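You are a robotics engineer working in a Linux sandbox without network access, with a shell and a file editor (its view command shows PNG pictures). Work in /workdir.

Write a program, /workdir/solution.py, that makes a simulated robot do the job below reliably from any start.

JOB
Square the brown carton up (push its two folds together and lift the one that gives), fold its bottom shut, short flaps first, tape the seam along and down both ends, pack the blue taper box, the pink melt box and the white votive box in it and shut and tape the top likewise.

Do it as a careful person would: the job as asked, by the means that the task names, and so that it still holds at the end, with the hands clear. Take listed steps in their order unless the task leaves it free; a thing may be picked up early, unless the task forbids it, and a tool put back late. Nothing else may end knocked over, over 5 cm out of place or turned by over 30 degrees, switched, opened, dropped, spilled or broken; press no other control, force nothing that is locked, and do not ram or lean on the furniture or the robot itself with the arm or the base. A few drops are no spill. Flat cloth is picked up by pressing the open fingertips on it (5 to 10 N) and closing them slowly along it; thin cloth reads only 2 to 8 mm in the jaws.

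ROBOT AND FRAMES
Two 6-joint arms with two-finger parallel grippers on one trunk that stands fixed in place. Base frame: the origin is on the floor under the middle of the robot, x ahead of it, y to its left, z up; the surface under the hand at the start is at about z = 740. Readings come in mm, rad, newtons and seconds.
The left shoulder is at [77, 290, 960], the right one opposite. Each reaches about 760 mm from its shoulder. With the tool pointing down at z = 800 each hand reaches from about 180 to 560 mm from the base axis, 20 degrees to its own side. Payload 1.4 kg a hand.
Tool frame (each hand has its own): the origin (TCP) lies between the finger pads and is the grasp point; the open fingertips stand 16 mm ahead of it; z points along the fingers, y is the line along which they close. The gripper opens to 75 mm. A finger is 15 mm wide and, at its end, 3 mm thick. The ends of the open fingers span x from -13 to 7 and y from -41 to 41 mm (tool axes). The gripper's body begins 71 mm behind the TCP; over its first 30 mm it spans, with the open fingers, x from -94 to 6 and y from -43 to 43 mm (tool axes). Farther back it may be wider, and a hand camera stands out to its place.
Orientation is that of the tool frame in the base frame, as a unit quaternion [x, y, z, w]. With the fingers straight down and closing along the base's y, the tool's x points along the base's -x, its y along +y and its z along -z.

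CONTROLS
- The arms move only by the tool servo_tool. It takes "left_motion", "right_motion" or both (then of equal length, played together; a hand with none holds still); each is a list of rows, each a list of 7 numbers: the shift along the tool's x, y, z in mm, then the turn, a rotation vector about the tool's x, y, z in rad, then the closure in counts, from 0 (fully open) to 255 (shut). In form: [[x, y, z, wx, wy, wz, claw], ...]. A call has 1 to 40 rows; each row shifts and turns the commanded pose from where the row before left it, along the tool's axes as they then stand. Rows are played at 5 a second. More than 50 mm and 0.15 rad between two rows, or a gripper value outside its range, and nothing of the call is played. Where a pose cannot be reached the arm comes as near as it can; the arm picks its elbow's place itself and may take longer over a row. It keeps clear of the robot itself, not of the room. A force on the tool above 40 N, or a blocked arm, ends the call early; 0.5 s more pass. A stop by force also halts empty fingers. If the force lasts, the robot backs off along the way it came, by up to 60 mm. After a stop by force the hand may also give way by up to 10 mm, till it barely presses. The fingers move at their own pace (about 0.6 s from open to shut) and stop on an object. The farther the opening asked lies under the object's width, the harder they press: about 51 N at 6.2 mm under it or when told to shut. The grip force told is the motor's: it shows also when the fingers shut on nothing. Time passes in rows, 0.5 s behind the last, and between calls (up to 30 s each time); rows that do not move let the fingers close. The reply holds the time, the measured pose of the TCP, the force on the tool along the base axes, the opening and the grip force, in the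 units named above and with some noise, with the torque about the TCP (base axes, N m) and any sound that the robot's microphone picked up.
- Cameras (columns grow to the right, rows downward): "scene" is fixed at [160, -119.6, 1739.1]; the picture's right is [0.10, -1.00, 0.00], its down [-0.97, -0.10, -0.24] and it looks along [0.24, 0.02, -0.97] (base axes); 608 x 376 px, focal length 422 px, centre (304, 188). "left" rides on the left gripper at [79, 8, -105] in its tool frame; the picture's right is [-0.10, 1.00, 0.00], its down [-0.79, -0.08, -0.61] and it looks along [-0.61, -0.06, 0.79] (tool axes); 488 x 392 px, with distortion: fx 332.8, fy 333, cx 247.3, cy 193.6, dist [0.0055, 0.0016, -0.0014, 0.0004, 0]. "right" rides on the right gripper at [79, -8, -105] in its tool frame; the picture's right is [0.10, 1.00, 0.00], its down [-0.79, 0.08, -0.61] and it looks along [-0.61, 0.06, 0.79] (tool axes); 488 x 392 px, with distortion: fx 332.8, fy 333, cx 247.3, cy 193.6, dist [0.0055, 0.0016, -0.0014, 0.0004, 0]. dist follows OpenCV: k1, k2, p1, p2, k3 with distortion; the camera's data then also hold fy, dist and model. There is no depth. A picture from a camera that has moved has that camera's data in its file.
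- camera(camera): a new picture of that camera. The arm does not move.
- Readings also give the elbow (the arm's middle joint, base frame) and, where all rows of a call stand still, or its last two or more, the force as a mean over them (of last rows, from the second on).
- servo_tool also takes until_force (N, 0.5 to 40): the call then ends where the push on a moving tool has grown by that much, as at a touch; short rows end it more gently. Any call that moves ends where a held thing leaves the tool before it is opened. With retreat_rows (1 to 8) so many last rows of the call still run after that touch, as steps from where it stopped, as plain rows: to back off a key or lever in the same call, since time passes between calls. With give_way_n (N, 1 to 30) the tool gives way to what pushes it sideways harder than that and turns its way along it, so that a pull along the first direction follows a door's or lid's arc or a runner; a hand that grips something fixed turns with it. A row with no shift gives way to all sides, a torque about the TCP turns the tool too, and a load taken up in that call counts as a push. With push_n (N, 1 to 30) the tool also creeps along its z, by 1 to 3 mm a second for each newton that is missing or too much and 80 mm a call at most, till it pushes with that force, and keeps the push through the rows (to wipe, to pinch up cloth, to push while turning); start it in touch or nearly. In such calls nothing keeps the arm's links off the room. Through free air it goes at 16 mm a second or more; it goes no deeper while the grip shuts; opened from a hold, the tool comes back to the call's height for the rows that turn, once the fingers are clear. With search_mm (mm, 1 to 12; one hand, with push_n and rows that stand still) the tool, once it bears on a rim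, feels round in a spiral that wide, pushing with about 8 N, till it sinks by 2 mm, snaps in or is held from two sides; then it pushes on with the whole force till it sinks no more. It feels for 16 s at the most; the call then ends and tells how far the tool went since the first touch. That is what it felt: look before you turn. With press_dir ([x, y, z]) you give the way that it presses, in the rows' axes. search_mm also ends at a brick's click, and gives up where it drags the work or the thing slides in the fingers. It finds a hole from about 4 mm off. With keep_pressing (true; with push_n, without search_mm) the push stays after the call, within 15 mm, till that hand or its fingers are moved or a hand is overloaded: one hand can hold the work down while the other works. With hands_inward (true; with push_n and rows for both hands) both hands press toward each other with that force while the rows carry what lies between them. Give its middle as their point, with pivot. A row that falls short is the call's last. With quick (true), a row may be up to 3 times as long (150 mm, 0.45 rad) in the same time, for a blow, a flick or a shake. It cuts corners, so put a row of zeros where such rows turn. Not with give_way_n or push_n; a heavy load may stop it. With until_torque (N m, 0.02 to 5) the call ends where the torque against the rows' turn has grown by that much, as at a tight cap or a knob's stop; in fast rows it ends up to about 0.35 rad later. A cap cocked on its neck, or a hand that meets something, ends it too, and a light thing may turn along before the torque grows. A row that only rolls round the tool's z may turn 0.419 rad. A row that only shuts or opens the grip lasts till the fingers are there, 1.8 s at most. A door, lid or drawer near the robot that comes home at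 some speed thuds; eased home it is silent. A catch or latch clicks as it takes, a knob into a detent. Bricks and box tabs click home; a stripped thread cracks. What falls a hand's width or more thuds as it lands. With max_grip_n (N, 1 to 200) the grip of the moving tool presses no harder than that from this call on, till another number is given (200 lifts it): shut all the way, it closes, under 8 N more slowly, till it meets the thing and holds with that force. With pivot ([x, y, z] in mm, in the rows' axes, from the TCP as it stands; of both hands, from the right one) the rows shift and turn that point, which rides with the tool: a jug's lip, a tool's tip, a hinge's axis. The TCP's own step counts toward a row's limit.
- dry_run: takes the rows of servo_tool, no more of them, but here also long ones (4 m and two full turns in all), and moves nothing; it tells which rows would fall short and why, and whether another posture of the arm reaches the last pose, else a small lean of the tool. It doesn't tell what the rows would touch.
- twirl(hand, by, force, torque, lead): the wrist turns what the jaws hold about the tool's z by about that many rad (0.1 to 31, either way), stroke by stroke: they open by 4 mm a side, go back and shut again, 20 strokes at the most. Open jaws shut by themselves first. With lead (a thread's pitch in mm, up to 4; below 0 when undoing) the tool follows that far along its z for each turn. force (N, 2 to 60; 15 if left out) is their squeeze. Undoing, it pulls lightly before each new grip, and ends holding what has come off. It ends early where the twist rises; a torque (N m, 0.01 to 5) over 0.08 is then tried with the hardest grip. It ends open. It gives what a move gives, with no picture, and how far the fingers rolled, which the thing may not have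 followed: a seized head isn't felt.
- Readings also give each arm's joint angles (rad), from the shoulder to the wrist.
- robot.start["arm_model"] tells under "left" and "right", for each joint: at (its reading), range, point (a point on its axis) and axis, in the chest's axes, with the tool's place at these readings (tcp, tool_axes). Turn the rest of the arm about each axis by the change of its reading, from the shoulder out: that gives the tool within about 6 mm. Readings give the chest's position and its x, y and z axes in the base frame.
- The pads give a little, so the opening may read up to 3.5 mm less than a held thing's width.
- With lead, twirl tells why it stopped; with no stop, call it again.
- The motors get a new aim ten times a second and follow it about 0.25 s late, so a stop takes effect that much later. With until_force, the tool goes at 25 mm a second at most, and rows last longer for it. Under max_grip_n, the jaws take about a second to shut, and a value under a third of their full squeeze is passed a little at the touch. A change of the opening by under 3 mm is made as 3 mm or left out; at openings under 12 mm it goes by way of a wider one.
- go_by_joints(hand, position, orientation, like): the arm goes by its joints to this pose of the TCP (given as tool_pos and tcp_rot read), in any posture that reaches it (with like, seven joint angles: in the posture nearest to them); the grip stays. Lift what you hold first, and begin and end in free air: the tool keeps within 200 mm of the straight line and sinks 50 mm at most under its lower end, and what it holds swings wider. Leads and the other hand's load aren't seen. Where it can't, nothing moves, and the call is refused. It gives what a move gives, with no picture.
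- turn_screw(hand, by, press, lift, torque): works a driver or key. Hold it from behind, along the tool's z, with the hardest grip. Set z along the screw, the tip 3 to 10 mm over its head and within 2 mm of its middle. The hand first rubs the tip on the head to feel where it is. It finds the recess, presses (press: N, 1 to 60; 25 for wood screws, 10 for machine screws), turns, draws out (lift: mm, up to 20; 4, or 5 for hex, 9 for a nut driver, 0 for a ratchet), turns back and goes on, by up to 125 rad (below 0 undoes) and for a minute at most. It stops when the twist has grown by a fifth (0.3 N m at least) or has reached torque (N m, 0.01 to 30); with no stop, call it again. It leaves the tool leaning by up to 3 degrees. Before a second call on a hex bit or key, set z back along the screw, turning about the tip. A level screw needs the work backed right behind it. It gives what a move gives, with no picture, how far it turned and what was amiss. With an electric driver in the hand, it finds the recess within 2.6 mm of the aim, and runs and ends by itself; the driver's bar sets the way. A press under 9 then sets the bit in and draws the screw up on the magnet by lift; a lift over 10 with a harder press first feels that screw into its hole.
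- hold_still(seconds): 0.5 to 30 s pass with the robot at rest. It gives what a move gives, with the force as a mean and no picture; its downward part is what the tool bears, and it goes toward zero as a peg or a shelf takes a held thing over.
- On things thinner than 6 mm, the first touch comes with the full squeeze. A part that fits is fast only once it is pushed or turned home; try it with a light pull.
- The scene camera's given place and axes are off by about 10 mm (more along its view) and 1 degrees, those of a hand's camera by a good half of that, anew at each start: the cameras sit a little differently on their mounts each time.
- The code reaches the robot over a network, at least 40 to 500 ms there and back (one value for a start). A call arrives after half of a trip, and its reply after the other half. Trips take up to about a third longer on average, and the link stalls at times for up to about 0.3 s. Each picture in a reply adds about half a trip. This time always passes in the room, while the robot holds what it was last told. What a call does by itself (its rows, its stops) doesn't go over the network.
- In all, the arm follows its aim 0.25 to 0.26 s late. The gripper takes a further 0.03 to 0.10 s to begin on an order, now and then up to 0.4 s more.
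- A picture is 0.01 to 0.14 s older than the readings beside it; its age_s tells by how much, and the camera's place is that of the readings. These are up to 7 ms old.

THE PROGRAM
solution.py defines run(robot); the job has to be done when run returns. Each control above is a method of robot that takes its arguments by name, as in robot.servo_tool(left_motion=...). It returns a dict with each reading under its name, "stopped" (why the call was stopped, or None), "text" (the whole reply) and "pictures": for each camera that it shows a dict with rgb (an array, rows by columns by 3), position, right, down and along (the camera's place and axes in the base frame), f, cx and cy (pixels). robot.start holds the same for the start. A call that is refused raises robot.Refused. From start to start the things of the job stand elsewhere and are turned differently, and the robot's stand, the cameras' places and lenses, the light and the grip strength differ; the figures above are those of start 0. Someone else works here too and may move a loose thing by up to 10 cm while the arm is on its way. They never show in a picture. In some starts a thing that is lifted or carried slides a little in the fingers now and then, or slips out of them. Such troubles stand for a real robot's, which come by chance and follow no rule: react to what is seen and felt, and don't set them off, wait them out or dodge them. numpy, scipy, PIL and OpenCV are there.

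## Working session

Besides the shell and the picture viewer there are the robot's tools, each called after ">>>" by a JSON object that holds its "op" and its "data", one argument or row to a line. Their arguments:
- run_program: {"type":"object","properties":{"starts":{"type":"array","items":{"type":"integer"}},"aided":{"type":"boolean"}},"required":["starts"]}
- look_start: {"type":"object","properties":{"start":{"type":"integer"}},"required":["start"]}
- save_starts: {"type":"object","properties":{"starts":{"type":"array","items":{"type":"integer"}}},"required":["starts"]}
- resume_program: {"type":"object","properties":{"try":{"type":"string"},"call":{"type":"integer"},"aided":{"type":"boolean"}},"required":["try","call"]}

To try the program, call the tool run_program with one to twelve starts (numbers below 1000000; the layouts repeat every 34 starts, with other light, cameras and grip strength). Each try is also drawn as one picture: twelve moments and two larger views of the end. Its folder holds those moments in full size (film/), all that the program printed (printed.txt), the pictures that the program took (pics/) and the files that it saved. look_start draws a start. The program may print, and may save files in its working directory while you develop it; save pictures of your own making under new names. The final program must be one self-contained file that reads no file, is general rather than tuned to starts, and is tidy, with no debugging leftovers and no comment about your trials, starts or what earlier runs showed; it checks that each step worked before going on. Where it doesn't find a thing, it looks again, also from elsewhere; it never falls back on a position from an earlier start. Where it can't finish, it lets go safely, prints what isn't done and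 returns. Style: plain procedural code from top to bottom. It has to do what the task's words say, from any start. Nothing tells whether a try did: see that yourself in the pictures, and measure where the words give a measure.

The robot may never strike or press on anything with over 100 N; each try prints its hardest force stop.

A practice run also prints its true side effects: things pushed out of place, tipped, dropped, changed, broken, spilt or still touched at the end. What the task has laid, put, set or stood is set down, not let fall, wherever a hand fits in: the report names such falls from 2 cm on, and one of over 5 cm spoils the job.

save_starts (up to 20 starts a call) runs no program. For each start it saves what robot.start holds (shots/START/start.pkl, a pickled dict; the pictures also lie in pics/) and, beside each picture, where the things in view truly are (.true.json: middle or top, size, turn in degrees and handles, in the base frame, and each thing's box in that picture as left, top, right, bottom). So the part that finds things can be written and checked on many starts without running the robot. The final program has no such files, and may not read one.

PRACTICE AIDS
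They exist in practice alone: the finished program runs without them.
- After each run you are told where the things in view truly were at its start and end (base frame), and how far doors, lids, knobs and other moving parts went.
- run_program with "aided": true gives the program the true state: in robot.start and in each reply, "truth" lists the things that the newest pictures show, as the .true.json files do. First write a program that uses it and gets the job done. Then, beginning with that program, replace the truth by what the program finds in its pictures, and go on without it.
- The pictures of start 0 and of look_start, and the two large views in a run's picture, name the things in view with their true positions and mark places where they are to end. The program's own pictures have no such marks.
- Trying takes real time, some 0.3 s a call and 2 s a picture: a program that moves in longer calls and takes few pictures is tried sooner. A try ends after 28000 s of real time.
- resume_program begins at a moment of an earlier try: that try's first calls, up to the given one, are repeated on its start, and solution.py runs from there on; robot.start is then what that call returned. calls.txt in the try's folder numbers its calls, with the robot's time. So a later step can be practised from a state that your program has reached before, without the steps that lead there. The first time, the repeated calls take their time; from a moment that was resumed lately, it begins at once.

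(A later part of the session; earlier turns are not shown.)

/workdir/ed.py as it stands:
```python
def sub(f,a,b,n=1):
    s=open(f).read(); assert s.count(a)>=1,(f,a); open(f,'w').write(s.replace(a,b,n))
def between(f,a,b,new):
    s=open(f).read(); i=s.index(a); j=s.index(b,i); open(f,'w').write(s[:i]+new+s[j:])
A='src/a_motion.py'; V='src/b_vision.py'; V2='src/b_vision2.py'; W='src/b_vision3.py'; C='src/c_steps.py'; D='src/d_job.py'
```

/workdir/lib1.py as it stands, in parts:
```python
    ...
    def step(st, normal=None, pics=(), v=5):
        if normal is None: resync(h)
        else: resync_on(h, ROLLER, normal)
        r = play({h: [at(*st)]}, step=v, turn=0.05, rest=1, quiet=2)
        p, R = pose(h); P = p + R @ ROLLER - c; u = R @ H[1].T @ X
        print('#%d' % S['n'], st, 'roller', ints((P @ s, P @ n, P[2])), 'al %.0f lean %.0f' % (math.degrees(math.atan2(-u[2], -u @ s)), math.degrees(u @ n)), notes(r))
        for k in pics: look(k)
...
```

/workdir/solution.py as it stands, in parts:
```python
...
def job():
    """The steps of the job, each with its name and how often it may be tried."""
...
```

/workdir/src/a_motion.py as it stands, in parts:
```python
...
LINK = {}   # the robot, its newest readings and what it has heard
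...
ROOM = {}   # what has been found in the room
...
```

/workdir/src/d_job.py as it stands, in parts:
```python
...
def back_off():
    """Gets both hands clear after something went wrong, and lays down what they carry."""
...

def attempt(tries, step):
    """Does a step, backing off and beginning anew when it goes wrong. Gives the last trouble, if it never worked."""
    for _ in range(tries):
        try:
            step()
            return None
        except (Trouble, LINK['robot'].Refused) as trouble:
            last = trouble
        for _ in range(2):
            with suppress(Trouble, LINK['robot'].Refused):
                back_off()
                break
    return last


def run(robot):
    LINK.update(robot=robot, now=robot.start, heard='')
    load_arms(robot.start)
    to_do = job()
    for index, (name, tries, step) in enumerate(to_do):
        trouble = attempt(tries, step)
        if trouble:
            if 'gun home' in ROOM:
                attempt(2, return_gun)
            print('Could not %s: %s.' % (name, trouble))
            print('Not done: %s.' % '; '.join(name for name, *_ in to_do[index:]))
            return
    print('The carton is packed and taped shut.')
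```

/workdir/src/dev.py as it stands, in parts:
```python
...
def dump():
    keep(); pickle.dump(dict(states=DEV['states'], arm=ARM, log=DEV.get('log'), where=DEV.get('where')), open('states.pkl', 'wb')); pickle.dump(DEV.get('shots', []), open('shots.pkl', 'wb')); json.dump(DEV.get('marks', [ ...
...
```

```bash
cd /workdir; python - <<'P'
exec(open('ed.py').read())
sub(D,'''def attempt(tries, step):
    """Does a step, backing off and beginning anew when it goes wrong. Gives the last trouble, if it never worked."""
    for _ in range(tries):
        try:
            step()
            return None
        except (Trouble, LINK['robot'].Refused) as trouble:
            last = trouble
        for _ in range(2):
            with suppress(Trouble, LINK['robot'].Refused):
                back_off()
                break
    return last
''','''def attempt(name, tries, step):
    """Does a step, backing off and beginning anew when it goes wrong. Tells whether it worked."""
    for _ in range(tries):
        try:
            step()
            return True
        except (Trouble, LINK['robot'].Refused) as trouble:
            print('At %.0f s, could not %s: %s.' % (LINK['now']['time_s'], name, trouble))
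        for _ in range(2):
            with suppress(Trouble, LINK['robot'].Refused):
                back_off()
                break
    return False
''')
sub(D,'''        trouble = attempt(tries, step)
        if trouble:
            if 'gun home' in ROOM:
                attempt(2, return_gun)
            print('Could not %s: %s.' % (name, trouble))
''','''        if not attempt(name, tries, step):
            if 'gun home' in ROOM:
                attempt('put the tape gun back', 2, return_gun)
''')
P
tail -32 src/d_job.py; grep -n 'attempt' src/dev*.py body*.py | head; cat src/c_steps.py
```

```text
            ('turn the carton round', 3, turn_to_close),
            *closing('top', [('make room for the far flap', 3, make_room)]),
            ('put the tape gun back', 3, return_gun),
            ('get the hands clear', 2, park)]


def attempt(name, tries, step):
    """Does a step, backing off and beginning anew when it goes wrong. Tells whether it worked."""
    for _ in range(tries):
        try:
            step()
            return True
        except (Trouble, LINK['robot'].Refused) as trouble:
            print('At %.0f s, could not %s: %s.' % (LINK['now']['time_s'], name, trouble))
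        for _ in range(2):
            with suppress(Trouble, LINK['robot'].Refused):
                back_off()
                break
    return False


def run(robot):
    LINK.update(robot=robot, now=robot.start, heard='')
    load_arms(robot.start)
    to_do = job()
    for index, (name, tries, step) in enumerate(to_do):
        if not attempt(name, tries, step):
            if 'gun home' in ROOM:
                attempt('put the tape gun back', 2, return_gun)
            print('Not done: %s.' % '; '.join(name for name, *_ in to_do[index:]))
            return
    print('The carton is packed and taped shut.')
src/dev.py:67:        trouble = attempt(min(tries, most), logged, *remedy); dump()
body_main.py:7:        for attempt in range(3):
body_main.py:8:            square_up(true_flat() if not MOCK else dict(middle=vec(470,-135,740),yaw=-93,open=attempt*25))


# ---------------------------------------------------------------- the flat carton

def drag_flat(flat, middle, yaw):
    """Slides the flat carton with a fingertip of each hand pressing on it."""
    def spot(hand, share):
        turned = flat['yaw'] + wrap(yaw - flat['yaw']) * share
        return flat['middle'] + (middle - flat['middle']) * share + about(Z, turned) @ spots[hand]

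    def touch(hand, share, height, force=None, offset=0):
        point = spot(hand, share) + Z * height + offset
        out = heading(bearing(point - shoulder(hand)))
        return way(point, nearest(hand, point, frame(-Z, -out)), force, 0)

    halfway = about(Z, -(flat['yaw'] + wrap(yaw - flat['yaw']) / 2))
    nearer = np.clip(min(flat['middle'][0], middle[0]) - 370, 0, 50)
    spots = {hand: np.clip(halfway @ vec(-nearer, side, 0), (-150, -100, 0), (150, 100, 0)) for hand, side in zip(HANDS, (125, -125))}
    for hand in HANDS:
        travel(hand, touch(hand, 0, 50))
    move({hand: [touch(hand, 0, 14)] for hand in HANDS})
    play({hand: [touch(hand, 0, 9, -Z * 3), touch(hand, 0, 9, -Z * 8)] for hand in HANDS}, shift=5)
    lag = {hand: level(place(hand)) - level(spot(hand, 0)) for hand in HANDS}
    for shares in ((0.25, 0.5), (0.75, 1), (1,), (1,)):
        missing = {hand: level(spot(hand, shares[-1]) + lag[hand]) - level(place(hand)) for hand in HANDS}
        if shares == (1,) and max(map(norm, missing.values())) < 8:
            break
        for hand in HANDS:
            adopt(hand, [Z])
        play({hand: [touch(hand, share, 9, unit(missing[hand]) * 2.5 - Z * 8, lag[hand]) for share in shares]
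              for hand in HANDS}, shift=12)
    for hand in HANDS:
        adopt(hand, [Z])
    tips = {hand: place(hand) + Z * 45 for hand in HANDS}
    play({hand: [way(tips[hand], nearest(hand, tips[hand], pose(hand)[1]))] for hand in HANDS}, shift=15)


def pin_lower_layer(flat):
    """Stands the left fingertip on the lower flap, where it outreaches the upper one or that has risen from it."""
    right, ahead = heading(flat['yaw']), heading(flat['yaw'] + 90)
    tilt = 38 if flat['open'] > 17 else 30
    pin = frame(right * sin(14) - Z * cos(tilt) + ahead * sin(tilt), ahead * 0.42 - right)
    edge = flat['middle'] - right * 60 - ahead * (DEPTH / 2 + FLAP)
    if flat['open'] > 17:
        seat = edge + ahead * min(flat['open'] - 4, 22) + Z * BOARD
        travel('left', way(edge - ahead * 25 + Z * 50, pin, gap=0))
        move(dict(left=[way(edge + ahead * 6 + Z * 20, pin)]))
        play(dict(left=[way(seat, pin, -Z * force) for force in (2, 7, 14)]), shift=6)
        return seat, pin

    spot, foot = flat['middle'] - right * 50 + ahead * 45, edge - ahead * 20
    down = nearest('right', spot + Z * 75, frame(-Z - right * 0.45, right))
    travel('left', way(foot + Z * 50, pin, gap=0))
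    travel('right', way(spot + Z * 75, down, gap=0))
    move(dict(left=[way(foot + Z * 14, pin)], right=[way(spot + Z * 18, down)]))
    play(dict(left=[way(foot, pin, -Z * force) for force in (0, 4, 10)],
              right=[way(spot + Z * 9, down, -Z * force) for force in (3, 10, 19)]), shift=5)
    edge[2], height = place('left')[2], 8
    for _ in range(4):
        move(dict(left=[way(edge - ahead * back + Z * height, pin) for back in (18, 13)]), shift=6)
        press_on(dict(left=[way(edge - ahead * 7 + Z * height, pin)]), shift=3)
        play(dict(left=[way(edge + ahead * 11 + Z * height, pin)]), shift=2.5)
        seat = edge + ahead * ((place('left') - edge) @ ahead + 7) + Z * 4
        play(dict(left=[way(seat, pin, ahead * push - Z * force) for push, force in ((2, 3), (3, 7), (2.5, 13))]), shift=3)
        level_found = place('left')[2] - edge[2]
        if 0.85 < level_found < 6:
            lift_off('right', 40)
            return seat, pin
        height += -3 if level_found > 4 else 2
        move(dict(left=[way(place('left') + Z * 3 - ahead * 3, pin), way(edge - ahead * 22 + Z * 14, pin)]), shift=6)
    raise Trouble('the fingertip missed the lower flap')


def square_up(flat):
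    """Holds the lower layer down with a fingertip, pushes the far fold toward the other and lifts it."""
    right, ahead = heading(flat['yaw']), heading(flat['yaw'] + 90)
    crease, ajar = flat['middle'] + right * 35, flat['open'] > 17

    def fold(angle, force=0.0, out=0, up=0):
        radius = np.interp(angle, [15, 45], [139 if ajar else 148, 132]) + out
        lean = np.interp(angle, [0, 15, 60], [25, 25, 50])
        point = crease + right * radius * cos(angle) + Z * (radius * sin(angle) + up)
        R = frame(-right * sin(lean) - Z * cos(lean), -ahead) @ about(Z, np.interp(angle, [75, 120], [0, -35]))
        return way(point - ahead * np.interp(angle, [15, 90], [55, 62]), R, -right * force, 0)

    def hold(angle):
        return way(seat, pin, ahead * 1.5 + right * min(angle / 15, 3) - Z * min(14 + angle / 6, 19))

    seat, pin = pin_lower_layer(flat)
    foot, reached = place('left'), flat['open'] - 12 if ajar else 0
    if ajar:
        travel('right', fold(reached + 8, out=32, up=45))
        move(dict(right=[fold(reached, out=32)]))
        play(dict(right=[fold(reached, 1), fold(reached + 6, 3)]), shift=7)
        reached += 6
    else:
        travel('right', fold(0, out=22, up=45))
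        move(dict(right=[fold(0, out=22, up=12)]))
        play(dict(right=[fold(0, out=20, up=-2)]), shift=8)
        play(dict(right=[fold(0, 2, out=-4), fold(0, 4, out=-4)]), shift=6)
        crease = crease + right * ((place('right') - crease) @ right - 148)
        adopt('right', [right, Z])
        play(dict(right=[fold(*step) for step in ((0, 4.5), (4, 4.5), (8, 4.5), (16, 4))]), shift=6)
    for stage in ((25, 35), (45, 55), (65, 75), (85, 95), (105, 115, 125), (135, 143, 150)):
        angles = [angle for angle in stage if angle > reached]
        if angles and place('left')[2] > foot[2] - 3.5 and norm(place('left') - foot) < 25:
            play(dict(right=[fold(angle, np.interp(angle, [25, 45], [3, 1.5])) for angle in angles],
                      left=[hold(angle) for angle in angles]), shift=7, rest=0)
            reached = angles[-1]
    play(dict(right=[fold(angle) for angle in np.arange(reached, reached / 3 - 1, -10)]), shift=15)
    p, R = pose('right')
    move(dict(right=[(p + right * out + Z * up, R) for out, up in ((20, 10), (40, 30), (60, 60))]), rest=0)
    p, R = pose('left')
    move(dict(left=[(p + Z * 12, R), (p + Z * 28 - ahead * 22, R), (p + Z * 90 - ahead * 28 - right * 60, R)]), rest=0)


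def stand_up(flat, middle, yaw):
    """Takes the squared carton by the edge of its upper flap and stands it with that flap on top."""
    def hold(crease, azimuth, pitch, back=0, gap=None):
        down, side = heading(azimuth) * cos(pitch) - Z * sin(pitch), heading(azimuth - 90)
        fingers = down * cos(30) - side * sin(30)
        return way(crease - down * 42 + side * 15 - fingers * back, frame(fingers, side), gap=gap, on=TCP)

    first, last, tall = flat['yaw'] + 90, yaw + 90, DEPTH + FLAP
    start = (flat['middle'] + heading(flat['yaw']) * WIDTH * (cos(flat['open']) - 0.5) - heading(first) * DEPTH / 2
             + Z * (5 + WIDTH * sin(flat['open'])))
    end = middle + Z * tall + heading(last) * (WIDTH / 2 + 2)
    travel('right', hold(start + Z * 10, first, 26, 105, 75))
    move(dict(right=[hold(start - Z * 20, first, 26, 70)]))
    move(dict(right=[hold(start - Z * 16, first, 26, 40), hold(start - Z * 8, first, 26)]))
    play(dict(right=[hold(start - Z * 4, first, 26, gap=37), hold(start, first, 26, gap=0)]), rest=4, max_grip_n=200)
    if opening('right') < 1:
        move(dict(right=[hold(start, first, 26, 105, 50)]))
        raise Trouble('the flap was missed')
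    stations = (0.05, 40, 225), (0.2, 60, 248), (0.4, 85, tall + 49), (0.6, 96, tall + 24), (1, 96, tall + 14)
    play(dict(right=[hold(level(start + (end - start) * share) + Z * height, first + wrap(last - first) * share, pitch)
                     for share, pitch, height in stations]), shift=20)
    play(dict(right=[hold(end, last, 92)]), shift=8)
    grip('right', 45)
    lift_off('right', 75)


# ---------------------------------------------------------------- the standing carton

RAMP = vec(-25, 0, -3)    # on the sloping back of the shut fingers
HOLLOW = vec(-58, 0, -42)   # farther up, where that back is hollow


def sides(carton):
    """Directions toward the standing carton's near end and toward its near side."""
    return heading(carton['yaw']), heading(carton['yaw'] + 90)


def top_of(carton):
    return vec(*carton['middle'][:2], carton['rim'])


def hinge(carton, name):
    """The point of an upper flap's crease at which it is worked, and the way in which the flap folds."""
    along, across = sides(carton)
    sign = 1 if name.startswith('near') else -1
    if name.endswith('end'):
        return top_of(carton) + along * sign * LENGTH / 2 - Z * BOARD, -sign * heading(carton['yaw'] + carton['shear'])
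    return top_of(carton) + heading(carton['yaw'] + 90 + carton['shear']) * sign * WIDTH / 2 + along * 25, -sign * across


def carry(carton, middle, yaw):
    """Slides the open carton to another place, holding it by its near long flap."""
    def hold(share, up=0, gap=None):
        turned = carton['yaw'] + wrap(yaw - carton['yaw']) * share
        point = top_of(carton) + (middle - carton['middle']) * share + heading(turned + 90) * (WIDTH / 2 + 2) + Z * (48 + up)
        return way(point, nearest('right', point, frame(-Z, camera * heading(turned)), TCP), gap=gap, on=TCP)

    camera = np.sign(heading(carton['yaw'] + wrap(yaw - carton['yaw']) / 2) @ (shoulder('right') - middle))
    travel('right', hold(0, 65, 56))
    move(dict(right=[hold(0)]))
    check(grip('right', 0) > 1, 'the flap was missed')
    move(dict(right=[hold(share, 2) for share in (0.25, 0.5, 0.75, 1)]), shift=15)
    press_on(dict(right=[hold(1, 2)]))
    grip('right', 40)
    lift_off('right', 75)


def nip(point, yaw, tilt, roll, gap, out=0, force=0, lift=0):
    """Waypoints for both hands with their fingertips on the carton's long walls, on either side of a point."""
    along, ways = heading(yaw), {}
    for hand, outward in (('left', np.cross(along, Z)), ('right', np.cross(Z, along))):
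        tip = point + outward * (WIDTH / 2 + BOARD + 3 + out)
        R = frame(-outward * cos(tilt) - Z * sin(tilt), Z * sin(roll) + along * cos(roll))
        ways[hand] = [way(tip, nearest(hand, tip, R, weights=(1, 1, 0.2), margin=6), Z * lift - outward * force, gap)]
    return ways


def align(carton, middle, yaw):
    """Slides and turns the closed carton between the open fingers of both hands."""
    start, end = carton['middle'] + Z * 115, middle + Z * 115
    for hand in HANDS:
        travel(hand, nip(start + Z * 25, carton['yaw'], 30, 90, 60, 40)[hand][0])
    move(nip(start, carton['yaw'], 30, 90, 60, 12))
    for turned, shifted in ((0, 0), (0.33, 0), (0.67, 0), (1, 0.2), (1, 1)):
        play(nip(start + (end - start) * shifted, carton['yaw'] + (yaw - carton['yaw']) * turned, 30, 90, 60, 0, 5), shift=10, rest=0)
    play(nip(end, yaw, 30, 90, 60), shift=5)
    move(nip(end + Z * 10, yaw, 30, 90, 60, 40))


def push_back(carton, goal):
    """Pushes the closed carton across with the open left fingers on its far side, which also squares it to them."""
    def at(carton, out, up=0):
        along, across = sides(carton)
        point = carton['middle'] - across * (WIDTH / 2 + BOARD + 9 + out) + Z * (0.55 * (carton['rim'] - TABLE) + up)
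        return way(point, nearest('left', point, frame(across * 0.4 - along * 0.6 - Z, across)), gap=75)

    travel('left', at(carton, 45, 60))
    move(dict(left=[at(carton, 18)]))
    move(dict(left=[at(carton, 0), at(goal, 0)]), shift=8, turn=0.04)
    move(dict(left=[at(goal, 20), at(goal, 50, 70)]), rest=0)


def turn_over(carton):
    """Nips the carton near its middle of mass, lifts it, rolls it over and sets it down."""
    def at(up, tilt, roll, out=0, force=0):
        return nip(carton['middle'] + Z * up, carton['yaw'], tilt, roll, 0, out, force, 0.7 * (up > 110 and force > 0))

    for hand in HANDS:
        travel(hand, at(140, 18, -98, 45)[hand][0])
    move(at(102, 13, -98, 10))
    for force in (2, 13):
        play(at(102, 13, -98, 0, force), shift=5)
    for step in ((135, 11, -98), (168, 9, -90), (168, 9, -45), (168, 9, 0), (160, 9, 40), (135, 10, 60), (110, 12, 66), (92, 14, 70)):
        play(at(*step, 0, 13), shift=8, turn=0.08, rest=0)
    play(at(84, 21, 72, 0, 6), shift=5)
    move(at(90, 24, 72, 12), shift=5)
    move(at(125, 26, 72, 45), shift=15)


def flap_edge(crease, inward, angle):
    """The outer edge of a flap that is bent in by an angle."""
    return crease + inward * (76 * sin(angle) - 2 * cos(angle)) + Z * (76 * cos(angle) + 2 * sin(angle))


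def stroke(hand, inward, point, tilt, force=None, on=RAMP):
    """A waypoint with the back of the shut fingers over a flap, and their tips toward its crease."""
    return way(point, nearest(hand, point, frame(-Z * cos(tilt) - inward * sin(tilt), -inward), on), force, 0, on)


def fold_flap(hand, carton, name):
    """Presses a standing flap over by its edge with the sloping back of the fingers, then flat with their tips."""
    crease, inward = hinge(carton, name)
    at, edge = partial(stroke, hand, inward), partial(flap_edge, crease, inward)
    tilt = 37 if name.endswith('end') else 33
    travel(hand, at(edge(0) - inward * 8 + Z * 34, tilt))
    move({hand: [at(edge(0) - inward * 8 + Z * 10, tilt)]})
    for angle, push, press in ((0, 1, 4), (14, 2, 8), (28, 2, 8), (42, 2, 8), (56, 1, 8), (70, 0, 9)):
< truncated lines 289-299 >
... ((15, 5, 20, -Z * 2), (45, 12, 20, None)) if presses else ((35, 10, 30, -Z * 2), (65, 20, 25, None))
    move({hand: [at(tip + Z * up - inward * back, lean, force, TIP) for up, back, lean, force in (*rise, (105, 18, 15, None))]},
         shift=10, rest=0)


def flatten_flap(carton, name):
    """Presses a half-folded long flap flat by its edge, so that it springs back less."""
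    crease, inward = hinge(carton, name)

    def at(angle, tilt, press=0, up=0):
        return stroke('left', inward, flap_edge(crease, inward, angle) + Z * up, tilt, -Z * press, HOLLOW)

    travel('left', at(35, 32, up=45))
    move(dict(left=[at(35, 32, up=10)]))
    for station in ((40, 33, 3), (55, 35, 6), (70, 38, 8), (82, 41, 9), (90, 44, 9)):
        press_on(dict(left=[at(*station)]), shift=8)
    reached = place('left', HOLLOW)[2] - crease[2]
    move(dict(left=[at(70, 38, 3), at(50, 34), at(45, 30, up=55)]), shift=10, rest=0)
    check(reached < 25, 'the flap at the %s did not give' % name)


def crease_flap(carton, name):
    """Squeezes a half-folded short flap toward the inside of its wall, so that it stays down."""
    crease, inward = hinge(carton, name)
    across = unit(np.cross(Z, inward))
    across = across * np.sign(across @ sides(carton)[1])

    def at(outer, gap, up, press=0):
        point = crease + inward * (gap / 2 - outer) + across * 42 + Z * up
        return way(point, nearest('right', point, frame(across * 0.08 - Z, across)), -Z * press, gap)

    travel('right', at(15, 58, 95))
    move(dict(right=[at(15, 58, 50)]))
    for outer, gap, up, press in ((15, 58, 28, 2), (15, 58, 8, 6), (14, 57, -12, 7), (9, 50, -30, 6), (6, 44, -44, 4)):
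        wedge('right', at(outer, gap, up, press), [Z])
        check(place('right')[2] < crease[2] + up + 22, 'the fingers did not get astride the wall')
    for gap in (34, 24):
        wedge('right', at(5, gap, -46, 3), [Z], rest=3, max_grip_n=25)
    squeezed = opening('right')
    for station in ((6, 36, -44, 2), (8, 44, -30, 1), (10, 50, -10), (12, 52, 30), (12, 52, 100)):
        wedge('right', at(*station), [Z], rest=0, free=True)
    check(squeezed < 41, 'the flap at the %s did not give' % name)


def shove_contents(carton):
    """Spreads the fingers between the far end and the upper boxes, which moves these under the near flap."""
    crease, inward = hinge(carton, 'far end')
    across = sides(carton)[1]

    def at(inside, height, lean, gap=0, push=0):
        point = level(crease + inward * inside + across * 30) + Z * height
        R = frame(across * 0.08 - Z * cos(lean) - inward * sin(lean), across)
        return way(point, nearest('right', point, R), inward * push, gap)

    travel('right', at(45, 200, 15))
    move(dict(right=[at(30, 140, 25), at(12, 95, 28)]))
    move(dict(right=[at(7, 70, 28), at(7, 52, 28)]))
    check(place('right')[2] < TABLE + 63, 'the fingers did not get behind the boxes')
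    for step in ((16, 54, 24, 20, 1), (26, 58, 22, 45, 1), (40, 62, 20, 75, 1), (62, 62, 3, 68, 2)):
        press_on(dict(right=[at(*step)]), shift=6, rest=2)
    move(dict(right=[at(58, 75, 4, 20), at(55, 130, 5, 0), at(55, 200, 5)]), shift=15)


def hold_shut(carton, taped):
    """Presses both long flaps flat with the left fingers astride the seam, and keeps them so."""
    along = sides(carton)[0]
    point = top_of(carton) + along * 55
    R = frame(-along * sin(35) - Z * cos(35), along)
    travel('left', way(point + Z * 100, R, gap=40 if taped else 75))
    move(dict(left=[way(point + Z * (14 if taped else 55), R)]))
    closing = ((4, 40, 4), (4, 40, 10)) if taped else ((38, 75, 3), (28, 64, 8), (18, 46, 12), (8, 40, 13))
    for height, gap, force in (*closing, (4, 40, 15)):
        wedge('left', way(point + Z * height, R, -Z * force, gap), rest=2)
    check(abs(place('left')[2] - point[2] - 4) < 14, 'the long flaps did not close')


# ---------------------------------------------------------------- the boxes

WEIGHTS = dict(blue=1.5, pink=1.2, white=1.5)
ACROSS = dict(pink=((-40, 3), (-44, 15)), white=((25, 0), (0, 6)))   # where the upper boxes enter the carton, and where they end


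def on_box(box, grasp, up=0.0, gap=None):
    """The left fingers astride a box; the grasp gives their place along it, their height and their tilt."""
    ahead, height, pitch = grasp
    along = heading(box['yaw'])
    point = box['middle'] + along * ahead + Z * (height + up)
    R = frame(along * sin(pitch) - Z * cos(pitch), along)
    return way(point, nearest('left', point, R, weights=(1.5, 0.5, 1.5), margin=5), gap=gap)


def within_reach(box):
    return on_box(box, (0, 10, 0), 30)[1][2, 2] < -cos(7)


def hook_box(box):
    """Draws a box nearer with the fingertips behind its far side."""
    length, width, height = SIZES[box['name']]
    base = level(shoulder('left'))
    out = unit(box['middle'] - base)
    along, across = (v * np.sign(v @ out) for v in (heading(box['yaw']), heading(box['yaw'] + 90)))
    home = unit(vec(ROOM['front'] + 100, ROOM['left'] - 170, TABLE) - box['middle'])
    if along @ home < -cos(25) and norm(box['middle'] + along * length / 2 - base) < 665:
        spot, pull = box['middle'] + along * (length / 2 + 20), -along
    else:
        spots = [box['middle'] - along * back + across * (width / 2 + 20) for back in np.linspace(0, length / 2 - 16, 5)]
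        spot = min(spots, key=lambda spot: max(norm(spot - base), 705))
        pull = unit(home - across)

    def at(pulled, up):
        point = spot + pull * pulled + Z * up
        return way(point, nearest('left', point, frame(-Z, np.cross(out, Z)), weights=(0.25, 0.25, 0.5), margin=14), gap=0)

    far = np.clip(norm(box['middle'] - base) - 465, 80, 130)
    travel('left', at(10, height + 45))
    move(dict(left=[at(0, height + 12), at(0, height - 14), at(far / 2, height - 15), at(far, height - 16),
                    at(far - 8, height + 10), at(far - 5, height + 60)]), shift=12)


def take_box(name, ahead=0, pitch=0, depth=20):
    """Picks a box up from the table and gives the grasp; it looks again and draws the box nearer as it has to."""
    length, width, height = SIZES[name]
    grasp, doubted = (ahead, max(height - depth, 9), pitch), False
    for _ in range(12):
        box, seen = ROOM[name], None
        if within_reach(box):
            travel('left', on_box(box, (60, height + 80, 0), gap=75))
            seen = find_box(shoot('left'), name, box['middle'], 110)
        else:
            hook_box(box)
        ROOM[name] = seen or seek_box(name)
        if not seen or norm(seen['middle'] - box['middle']) > 25:
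            continue
        travel('left', on_box(seen, grasp, 45, min(75, width + 22)))
        still = find_box(shoot('left'), name, seen['middle'], 110)
        if not doubted and not (still and norm(still['middle'] - seen['middle']) < 12):
            doubted = True
            continue
        move(dict(left=[on_box(seen, grasp)]), shift=15)
        if place('left')[2] < TABLE + grasp[1] + 6 and abs(grip('left', 0, 25) - width) < 6:
            (p, R), along = pose('left'), heading(seen['yaw'])
            inside = [(*(R.T @ (seen['middle'] + along * share * (length / 2 - 22) + Z * height / 2 - p)), 32) for share in (-1, 0, 1)]
            tip = place('left') - seen['middle']
            taken = tip @ along, tip[2], math.degrees(math.asin(R[:, 2] @ along))
            HAND['left'].update(load=(Z * WEIGHTS[name], np.array(inside[1][:3])), held=inside, taken=(seen, taken))
            move(dict(left=[on_box(seen, taken, 70)]), shift=15)
            return taken
        let_go('left', 75)
        lift_off('left', 70)
    raise Trouble('the %s box could not be picked up' % name)


def lay_box(box, grasp):
    travel('left', on_box(box, grasp, 60))
    move(dict(left=[on_box(box, grasp, 12), on_box(box, grasp, -1)]), shift=12)
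    let_go('left', SIZES[box['name']][1] + 10)
    ROOM[box['name']] = box
    move(dict(left=[on_box(box, grasp, 65)]))


def lower_box(box, grasp, rim, slide):
    """Lowers the held box into the carton and slides it from there to its place."""
    start = dict(box, middle=box['middle'] - slide)
    clear = rim + FLAP + 20 - box['middle'][2]
    travel('left', on_box(start, grasp, clear))
    for up in np.linspace(clear, 6, 4)[1:]:
        move(dict(left=[on_box(start, grasp, up)]), shift=12)
        check((place('left') - start['middle'])[2] < grasp[1] + up + 15, 'the %s box caught on something' % box['name'])
    for _ in range(4):
        if (on_box(box, grasp)[0] - pose('left')[0]) @ slide > 2.5 * norm(slide):
            press_on(dict(left=[on_box(box, grasp, 5)]), shift=6)
    move(dict(left=[on_box(box, grasp, -1)]), shift=8)
    let_go('left', SIZES[box['name']][1] + 10)
    ROOM[box['name']] = box
    move(dict(left=[on_box(box, grasp, up) for up in np.linspace(0, clear, 5)[1:]]), shift=15, rest=0)


# ---------------------------------------------------------------- the tape gun
# Its frame: origin in the roller, x along the handle toward the roller, y toward the roll of tape.

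HUB = vec(-109, 62, -29)                                                      # on the table under the roll's middle
GUN = ((-280, 35, 22), (-109, 62, 60), (-50, 20, 32), (0, 0, 28))             # balls that fill it
TO_SHIFT = vec(-205, 35, 0), frame(X * sin(18) - Z * cos(18), -X)             # grasps: the tool's place and axes
TO_TAPE = vec(-210, 35, 6), frame(X * sin(20) - Z * cos(20), X)
ROLLER = TO_TAPE[1].T @ -TO_TAPE[0]                                           # in the frame of the taping hand
BEFORE_WALL = -175, -45, 86                                                   # where taping begins: ahead, up, slope


def on_gun(gun, grasp, back=0, up=0, gap=None):
    """The right hand in a grasp on the gun; drawn back from it, the hand turns as far as the arm needs it to."""
    axes = about(Z, gun['yaw'])
    R = axes @ grasp[1]
    point = gun['middle'] + axes @ (grasp[0] - HUB) - R[:, 2] * back + Z * up
    return way(point, nearest('right', point, R, TCP, margin=4) if back else R, gap=gap, on=TCP)


def take_gun(gun, grasp, rise):
    travel('right', on_gun(gun, grasp, 85, gap=70))
    for back in (45, 0):
        move(dict(right=[on_gun(gun, grasp, back)]))
    check(norm(pose('right')[0] - on_gun(gun, grasp)[0]) < 15, 'the fingers landed on the tape gun')
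    check(abs(grip('right', 0) - 21.5) < 5, "the tape gun's handle was missed")
    inside = [(*(grasp[1].T @ (vec(x, y, 0) - grasp[0])), r) for x, y, r in GUN]
    HAND['right'].update(load=(Z * 4, np.array(inside[1][:3])), held=inside, taken=(gun, grasp))
    play(dict(right=[on_gun(gun, grasp, up=rise)]))


def lay_gun(gun, grasp):
    move(dict(right=[on_gun(gun, grasp, up=15)]))
    HAND['right'].update(load=None, held=[])
    play(dict(right=[on_gun(gun, grasp)]), shift=6)
    let_go('right', 60)
    ROOM['gun'] = dict(gun, name='gun')
    move(dict(right=[on_gun(gun, grasp, 90)]))


def steady(carton):
    """Moves the left hand from the seam onto the far long flap, where it holds the carton down."""
    along, across = sides(carton)
    point, R = place('left'), pose('left')[1]
    move(dict(left=[way(point, R), way(point + Z * 25 + along * 10, R, gap=0)]), shift=10)
    point = top_of(carton) + Z * BOARD / 2 + along * 45 - across * 58
    R = nearest('left', point, frame(-0.45 * along + 0.5 * across - 0.7 * Z, along))
    move(dict(left=[way(point + Z * 25, R), way(point + Z * 6, R)]))
    play(dict(left=[way(point, R, -Z * 4)]))
    adopt('left', [Z])
    play(dict(left=[way(point, R, -Z * force) for force in (9, 14, 18)]))


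def over_seam(top, along, ahead, up, slope, push=0.0, press=0.0):
    """A waypoint with the gun upright over the seam, its roller `ahead` and `up` from the top's middle."""
    nose = -(along * cos(slope) + Z * sin(slope))
    R = frame(np.cross(nose, Z * cos(slope) - along * sin(slope)), nose) @ TO_TAPE[1]
    return way(top + along * ahead + Z * up, R, along * push - Z * press, on=ROLLER)


def can_tape(carton):
    q = posture('right', *over_seam(top_of(carton), sides(carton)[0], *BEFORE_WALL)[:2])
    return q is not None and q[2] > ELBOW + 0.18


def tape_seam(carton):
    """Rolls tape up the far end, along the seam and down the near end, and cuts it. True if it ran in one piece."""
    along = sides(carton)[0]
    top, deck = top_of(carton) + Z * BOARD / 2, 12.5
    wall = LENGTH / 2 + BOARD + deck

    def at(*station):
        return over_seam(top, along, *station)

    def roll(*stations):
        LINK['heard'] = ''
        for station in stations:
            adopt('right', [along, Z], ROLLER)
            play(dict(right=[at(*station)]), shift=6, turn=0.05)
        return LINK['heard']

    def fly(*stations):
        move(dict(right=[at(*station) for station in stations]), shift=8)

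    def reached(direction):
        return (place('right', ROLLER) - top) @ direction

    arch('right', at(*BEFORE_WALL), ROLLER, 45)
    fly((-wall - 25, -55, 86))
    roll((-wall, -55, 86, 1), (-wall, -55, 86, 3.5))
    shift = along * (reached(along) + wall - 2)
    top = top + shift
    for force in (4.5, 5.5, 6.5):
        if 'rip' in roll((-wall, -55, 86, force)):
            break
    force += 0.5
    begun = roll((-wall, -41, 86, force, -1))
    legs = [roll((-wall, -30, 85, force, -1), (-wall, -20, 84, force - 1, -1))]
    if 'rip' not in begun + legs[0]:
        fly((-wall - 30, -18, 84), (-wall - 45, 60, 84))
        raise Trouble('the tape did not stick')
    for up in range(-8, 35, 7):
        if reached(along) < -wall + 10:
            legs[0] += roll((-wall, up, 80, 4, -1))
    landing = np.clip(reached(along), -92, -80)
    fly((reached(along), reached(Z) + 6, 78), (landing, deck + 8, 77))
    legs.append(roll((landing, deck, 76, 0, 2), (landing, deck, 76, 0, 4)))
    top = top + Z * (reached(Z) - deck)
    legs[1] += roll((landing, deck, 76, 0, force), (-62, deck, 78, 1, force), (-40, deck, 78, 1, force))
    steady(carton)
    for ahead, slope in ((-15, 75), (15, 68), (45, 55), (65, 45), (78, 38)):
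        legs[1] += roll((ahead, deck, slope, 0, force))
        top = top + Z * (reached(Z) - deck + 2) * 0.7
    top = top - shift * 0.35
    for ahead in (86, 93, 99, 105):
        if reached(along) < 93:
            legs[1] += roll((ahead, deck, 36, 0, force + 1))
    roll((96, deck + 3, 36))
    fly((96, deck + 6, 36), (wall + 12, deck + 4, 34), (wall + 12, -12, 34))
    legs.append(roll((wall, -12, 34, -1.5), (wall, -12, 34, -3.5)))
    top = top + along * (reached(along) - wall + 2)
    legs[2] += roll((wall, -12, 34, -force), (wall, -32, 34, -force, 1))
    roll((wall, -52, 34, -force, 1), (wall, -52, 48, -3), (wall + 20, -52, 50))
    fly((wall + 20, 50, 50))
    with suppress(Trouble):
        move(dict(right=[at(wall + 45, 50, 50), at(wall + 45, 150, 50)]), shift=15)
    lift_off('left', 60)
    return all('rip' in heard and 'snap' not in heard for heard in legs)
```

```bash
cd /workdir; sed -n 55,80p src/dev.py; grep -n "def attempt\|def run\|def practice" src/dev*.py; cat body_std.py; sh fin.sh; cp solution.py final_A.py; timeout 100 python - <<'P'
import pickle,glob,importlib.util
sp=importlib.util.spec_from_file_location('s','solution.py'); m=importlib.util.module_from_spec(sp); sp.loader.exec_module(m)
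print(len(m.job()))
P
grep -n "time_s" mock.py | head -3
```

```text
    begin(robot); return 0
def stages(robot, first=None, last=99, skip=(), after=None, most=99):
    at = resume(robot); at = at if first is None else first; done = True; troubles = []
    for index, (name, tries, step, *remedy) in enumerate(job()):
        if index < at or index in skip: continue
        if index > last: break
        if index > at or not index: mark(index, name)
        def logged():
            try: step()
            except (Trouble, robot.Refused) as e:
                tb = [f for f in traceback.extract_tb(e.__traceback__) if f.name not in ('logged', 'play', 'move', 'press_on', 'servo', 'check', 'plan', 'advance', 'g')]
                say('!! #%d %s: %s' % (DEV['n'], name, str(e)[:70]), ' '.join('%s:%d' % (f.name, f.lineno) for f in tb[-3:])); state(); troubles.append(index); raise
        trouble = attempt(min(tries, most), logged, *remedy); dump()
        if trouble:
            mark(index, 'GAVE UP'); print('GAVE UP at', index, name, trouble, troubles); return
        if after: after(index)
    else: index += 1
    mark(index, 'end'); print('got to', index, 'troubles in', troubles)
def begin(robot, run=None, n=0):
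    LINK.update(robot=robot, now=robot.start, heard=''); DEV['n'] = n
    if run:
        old = pickle.load(open(glob.glob('/workdir/runs/%s*' % run)[0] + '/states.pkl', 'rb'))
        ARM.update(old['arm']); DEV['states'] = {k: v for k, v in old['states'].items() if k <= n}
        if n not in DEV['states']: print('WARNING: state of call', max(DEV['states']))
        hand, room, now, DEV['truth'] = pickle.loads(DEV['states'][max(DEV['states'])]); HAND.update({h: dict(dict(anchored=True), **v) for h, v in hand.items()}); ROOM.update(room)
        if 'left_tool_pos' not in robot.start: LINK['now'] = now
src/dev.py:83:def run(robot):
def after(index):
    name = job()[index][0]
    if name.startswith('pack') and not MOCK: contents()
    if name.startswith('tape'):
        with suppress(Trouble):
            c = ROOM['carton']; a, b = sides(c); top = top_of(c)
            peek('left', top + a * 108 - Z * 25, a); park('left')
            peek('right', top - a * 108 - Z * 25, -a); park('right')
def body(robot):
    DEV['gun'] = 0; DEV['boxes'] = 0
    stages(robot, after=after)
unused ['run'] dups []
undefined []
1824 lines; longest 141 over140 1
[]
31
13:            s.t=now['time_s']; s.start=s.reply(); s.start.update({k:now[k] for k in ('left_tool_pos','right_tool_pos')})
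17:        r=dict(time_s=s.t,stopped=None,text='',pictures={},truth=s.truth)
```

```bash
cd /workdir; python - <<'P'
exec(open('ed.py').read())
sub('src/dev.py',"trouble = attempt(min(tries, most), logged, *remedy); dump()","trouble = not attempt(name, min(tries, most), logged); dump()")
P
awk 'length>138{print FILENAME": "$0}' src/a_motion.py src/b_*.py src/c_steps.py src/d_job.py; sh fin.sh; grep -c DEV solution.py; ls runs | tail -3
```

```text
src/b_vision2.py:         if aimed and p[0] < 540 and p[2] > TABLE + 100 and points[3][0] > 150 and q[2] > 0.55 and q[1] > -0.5 and clearance(hand, q, 0) > 50:
unused ['run'] dups []
undefined []
1824 lines; longest 141 over140 1
[]
0
100_start164
100_start166
101_start151
```

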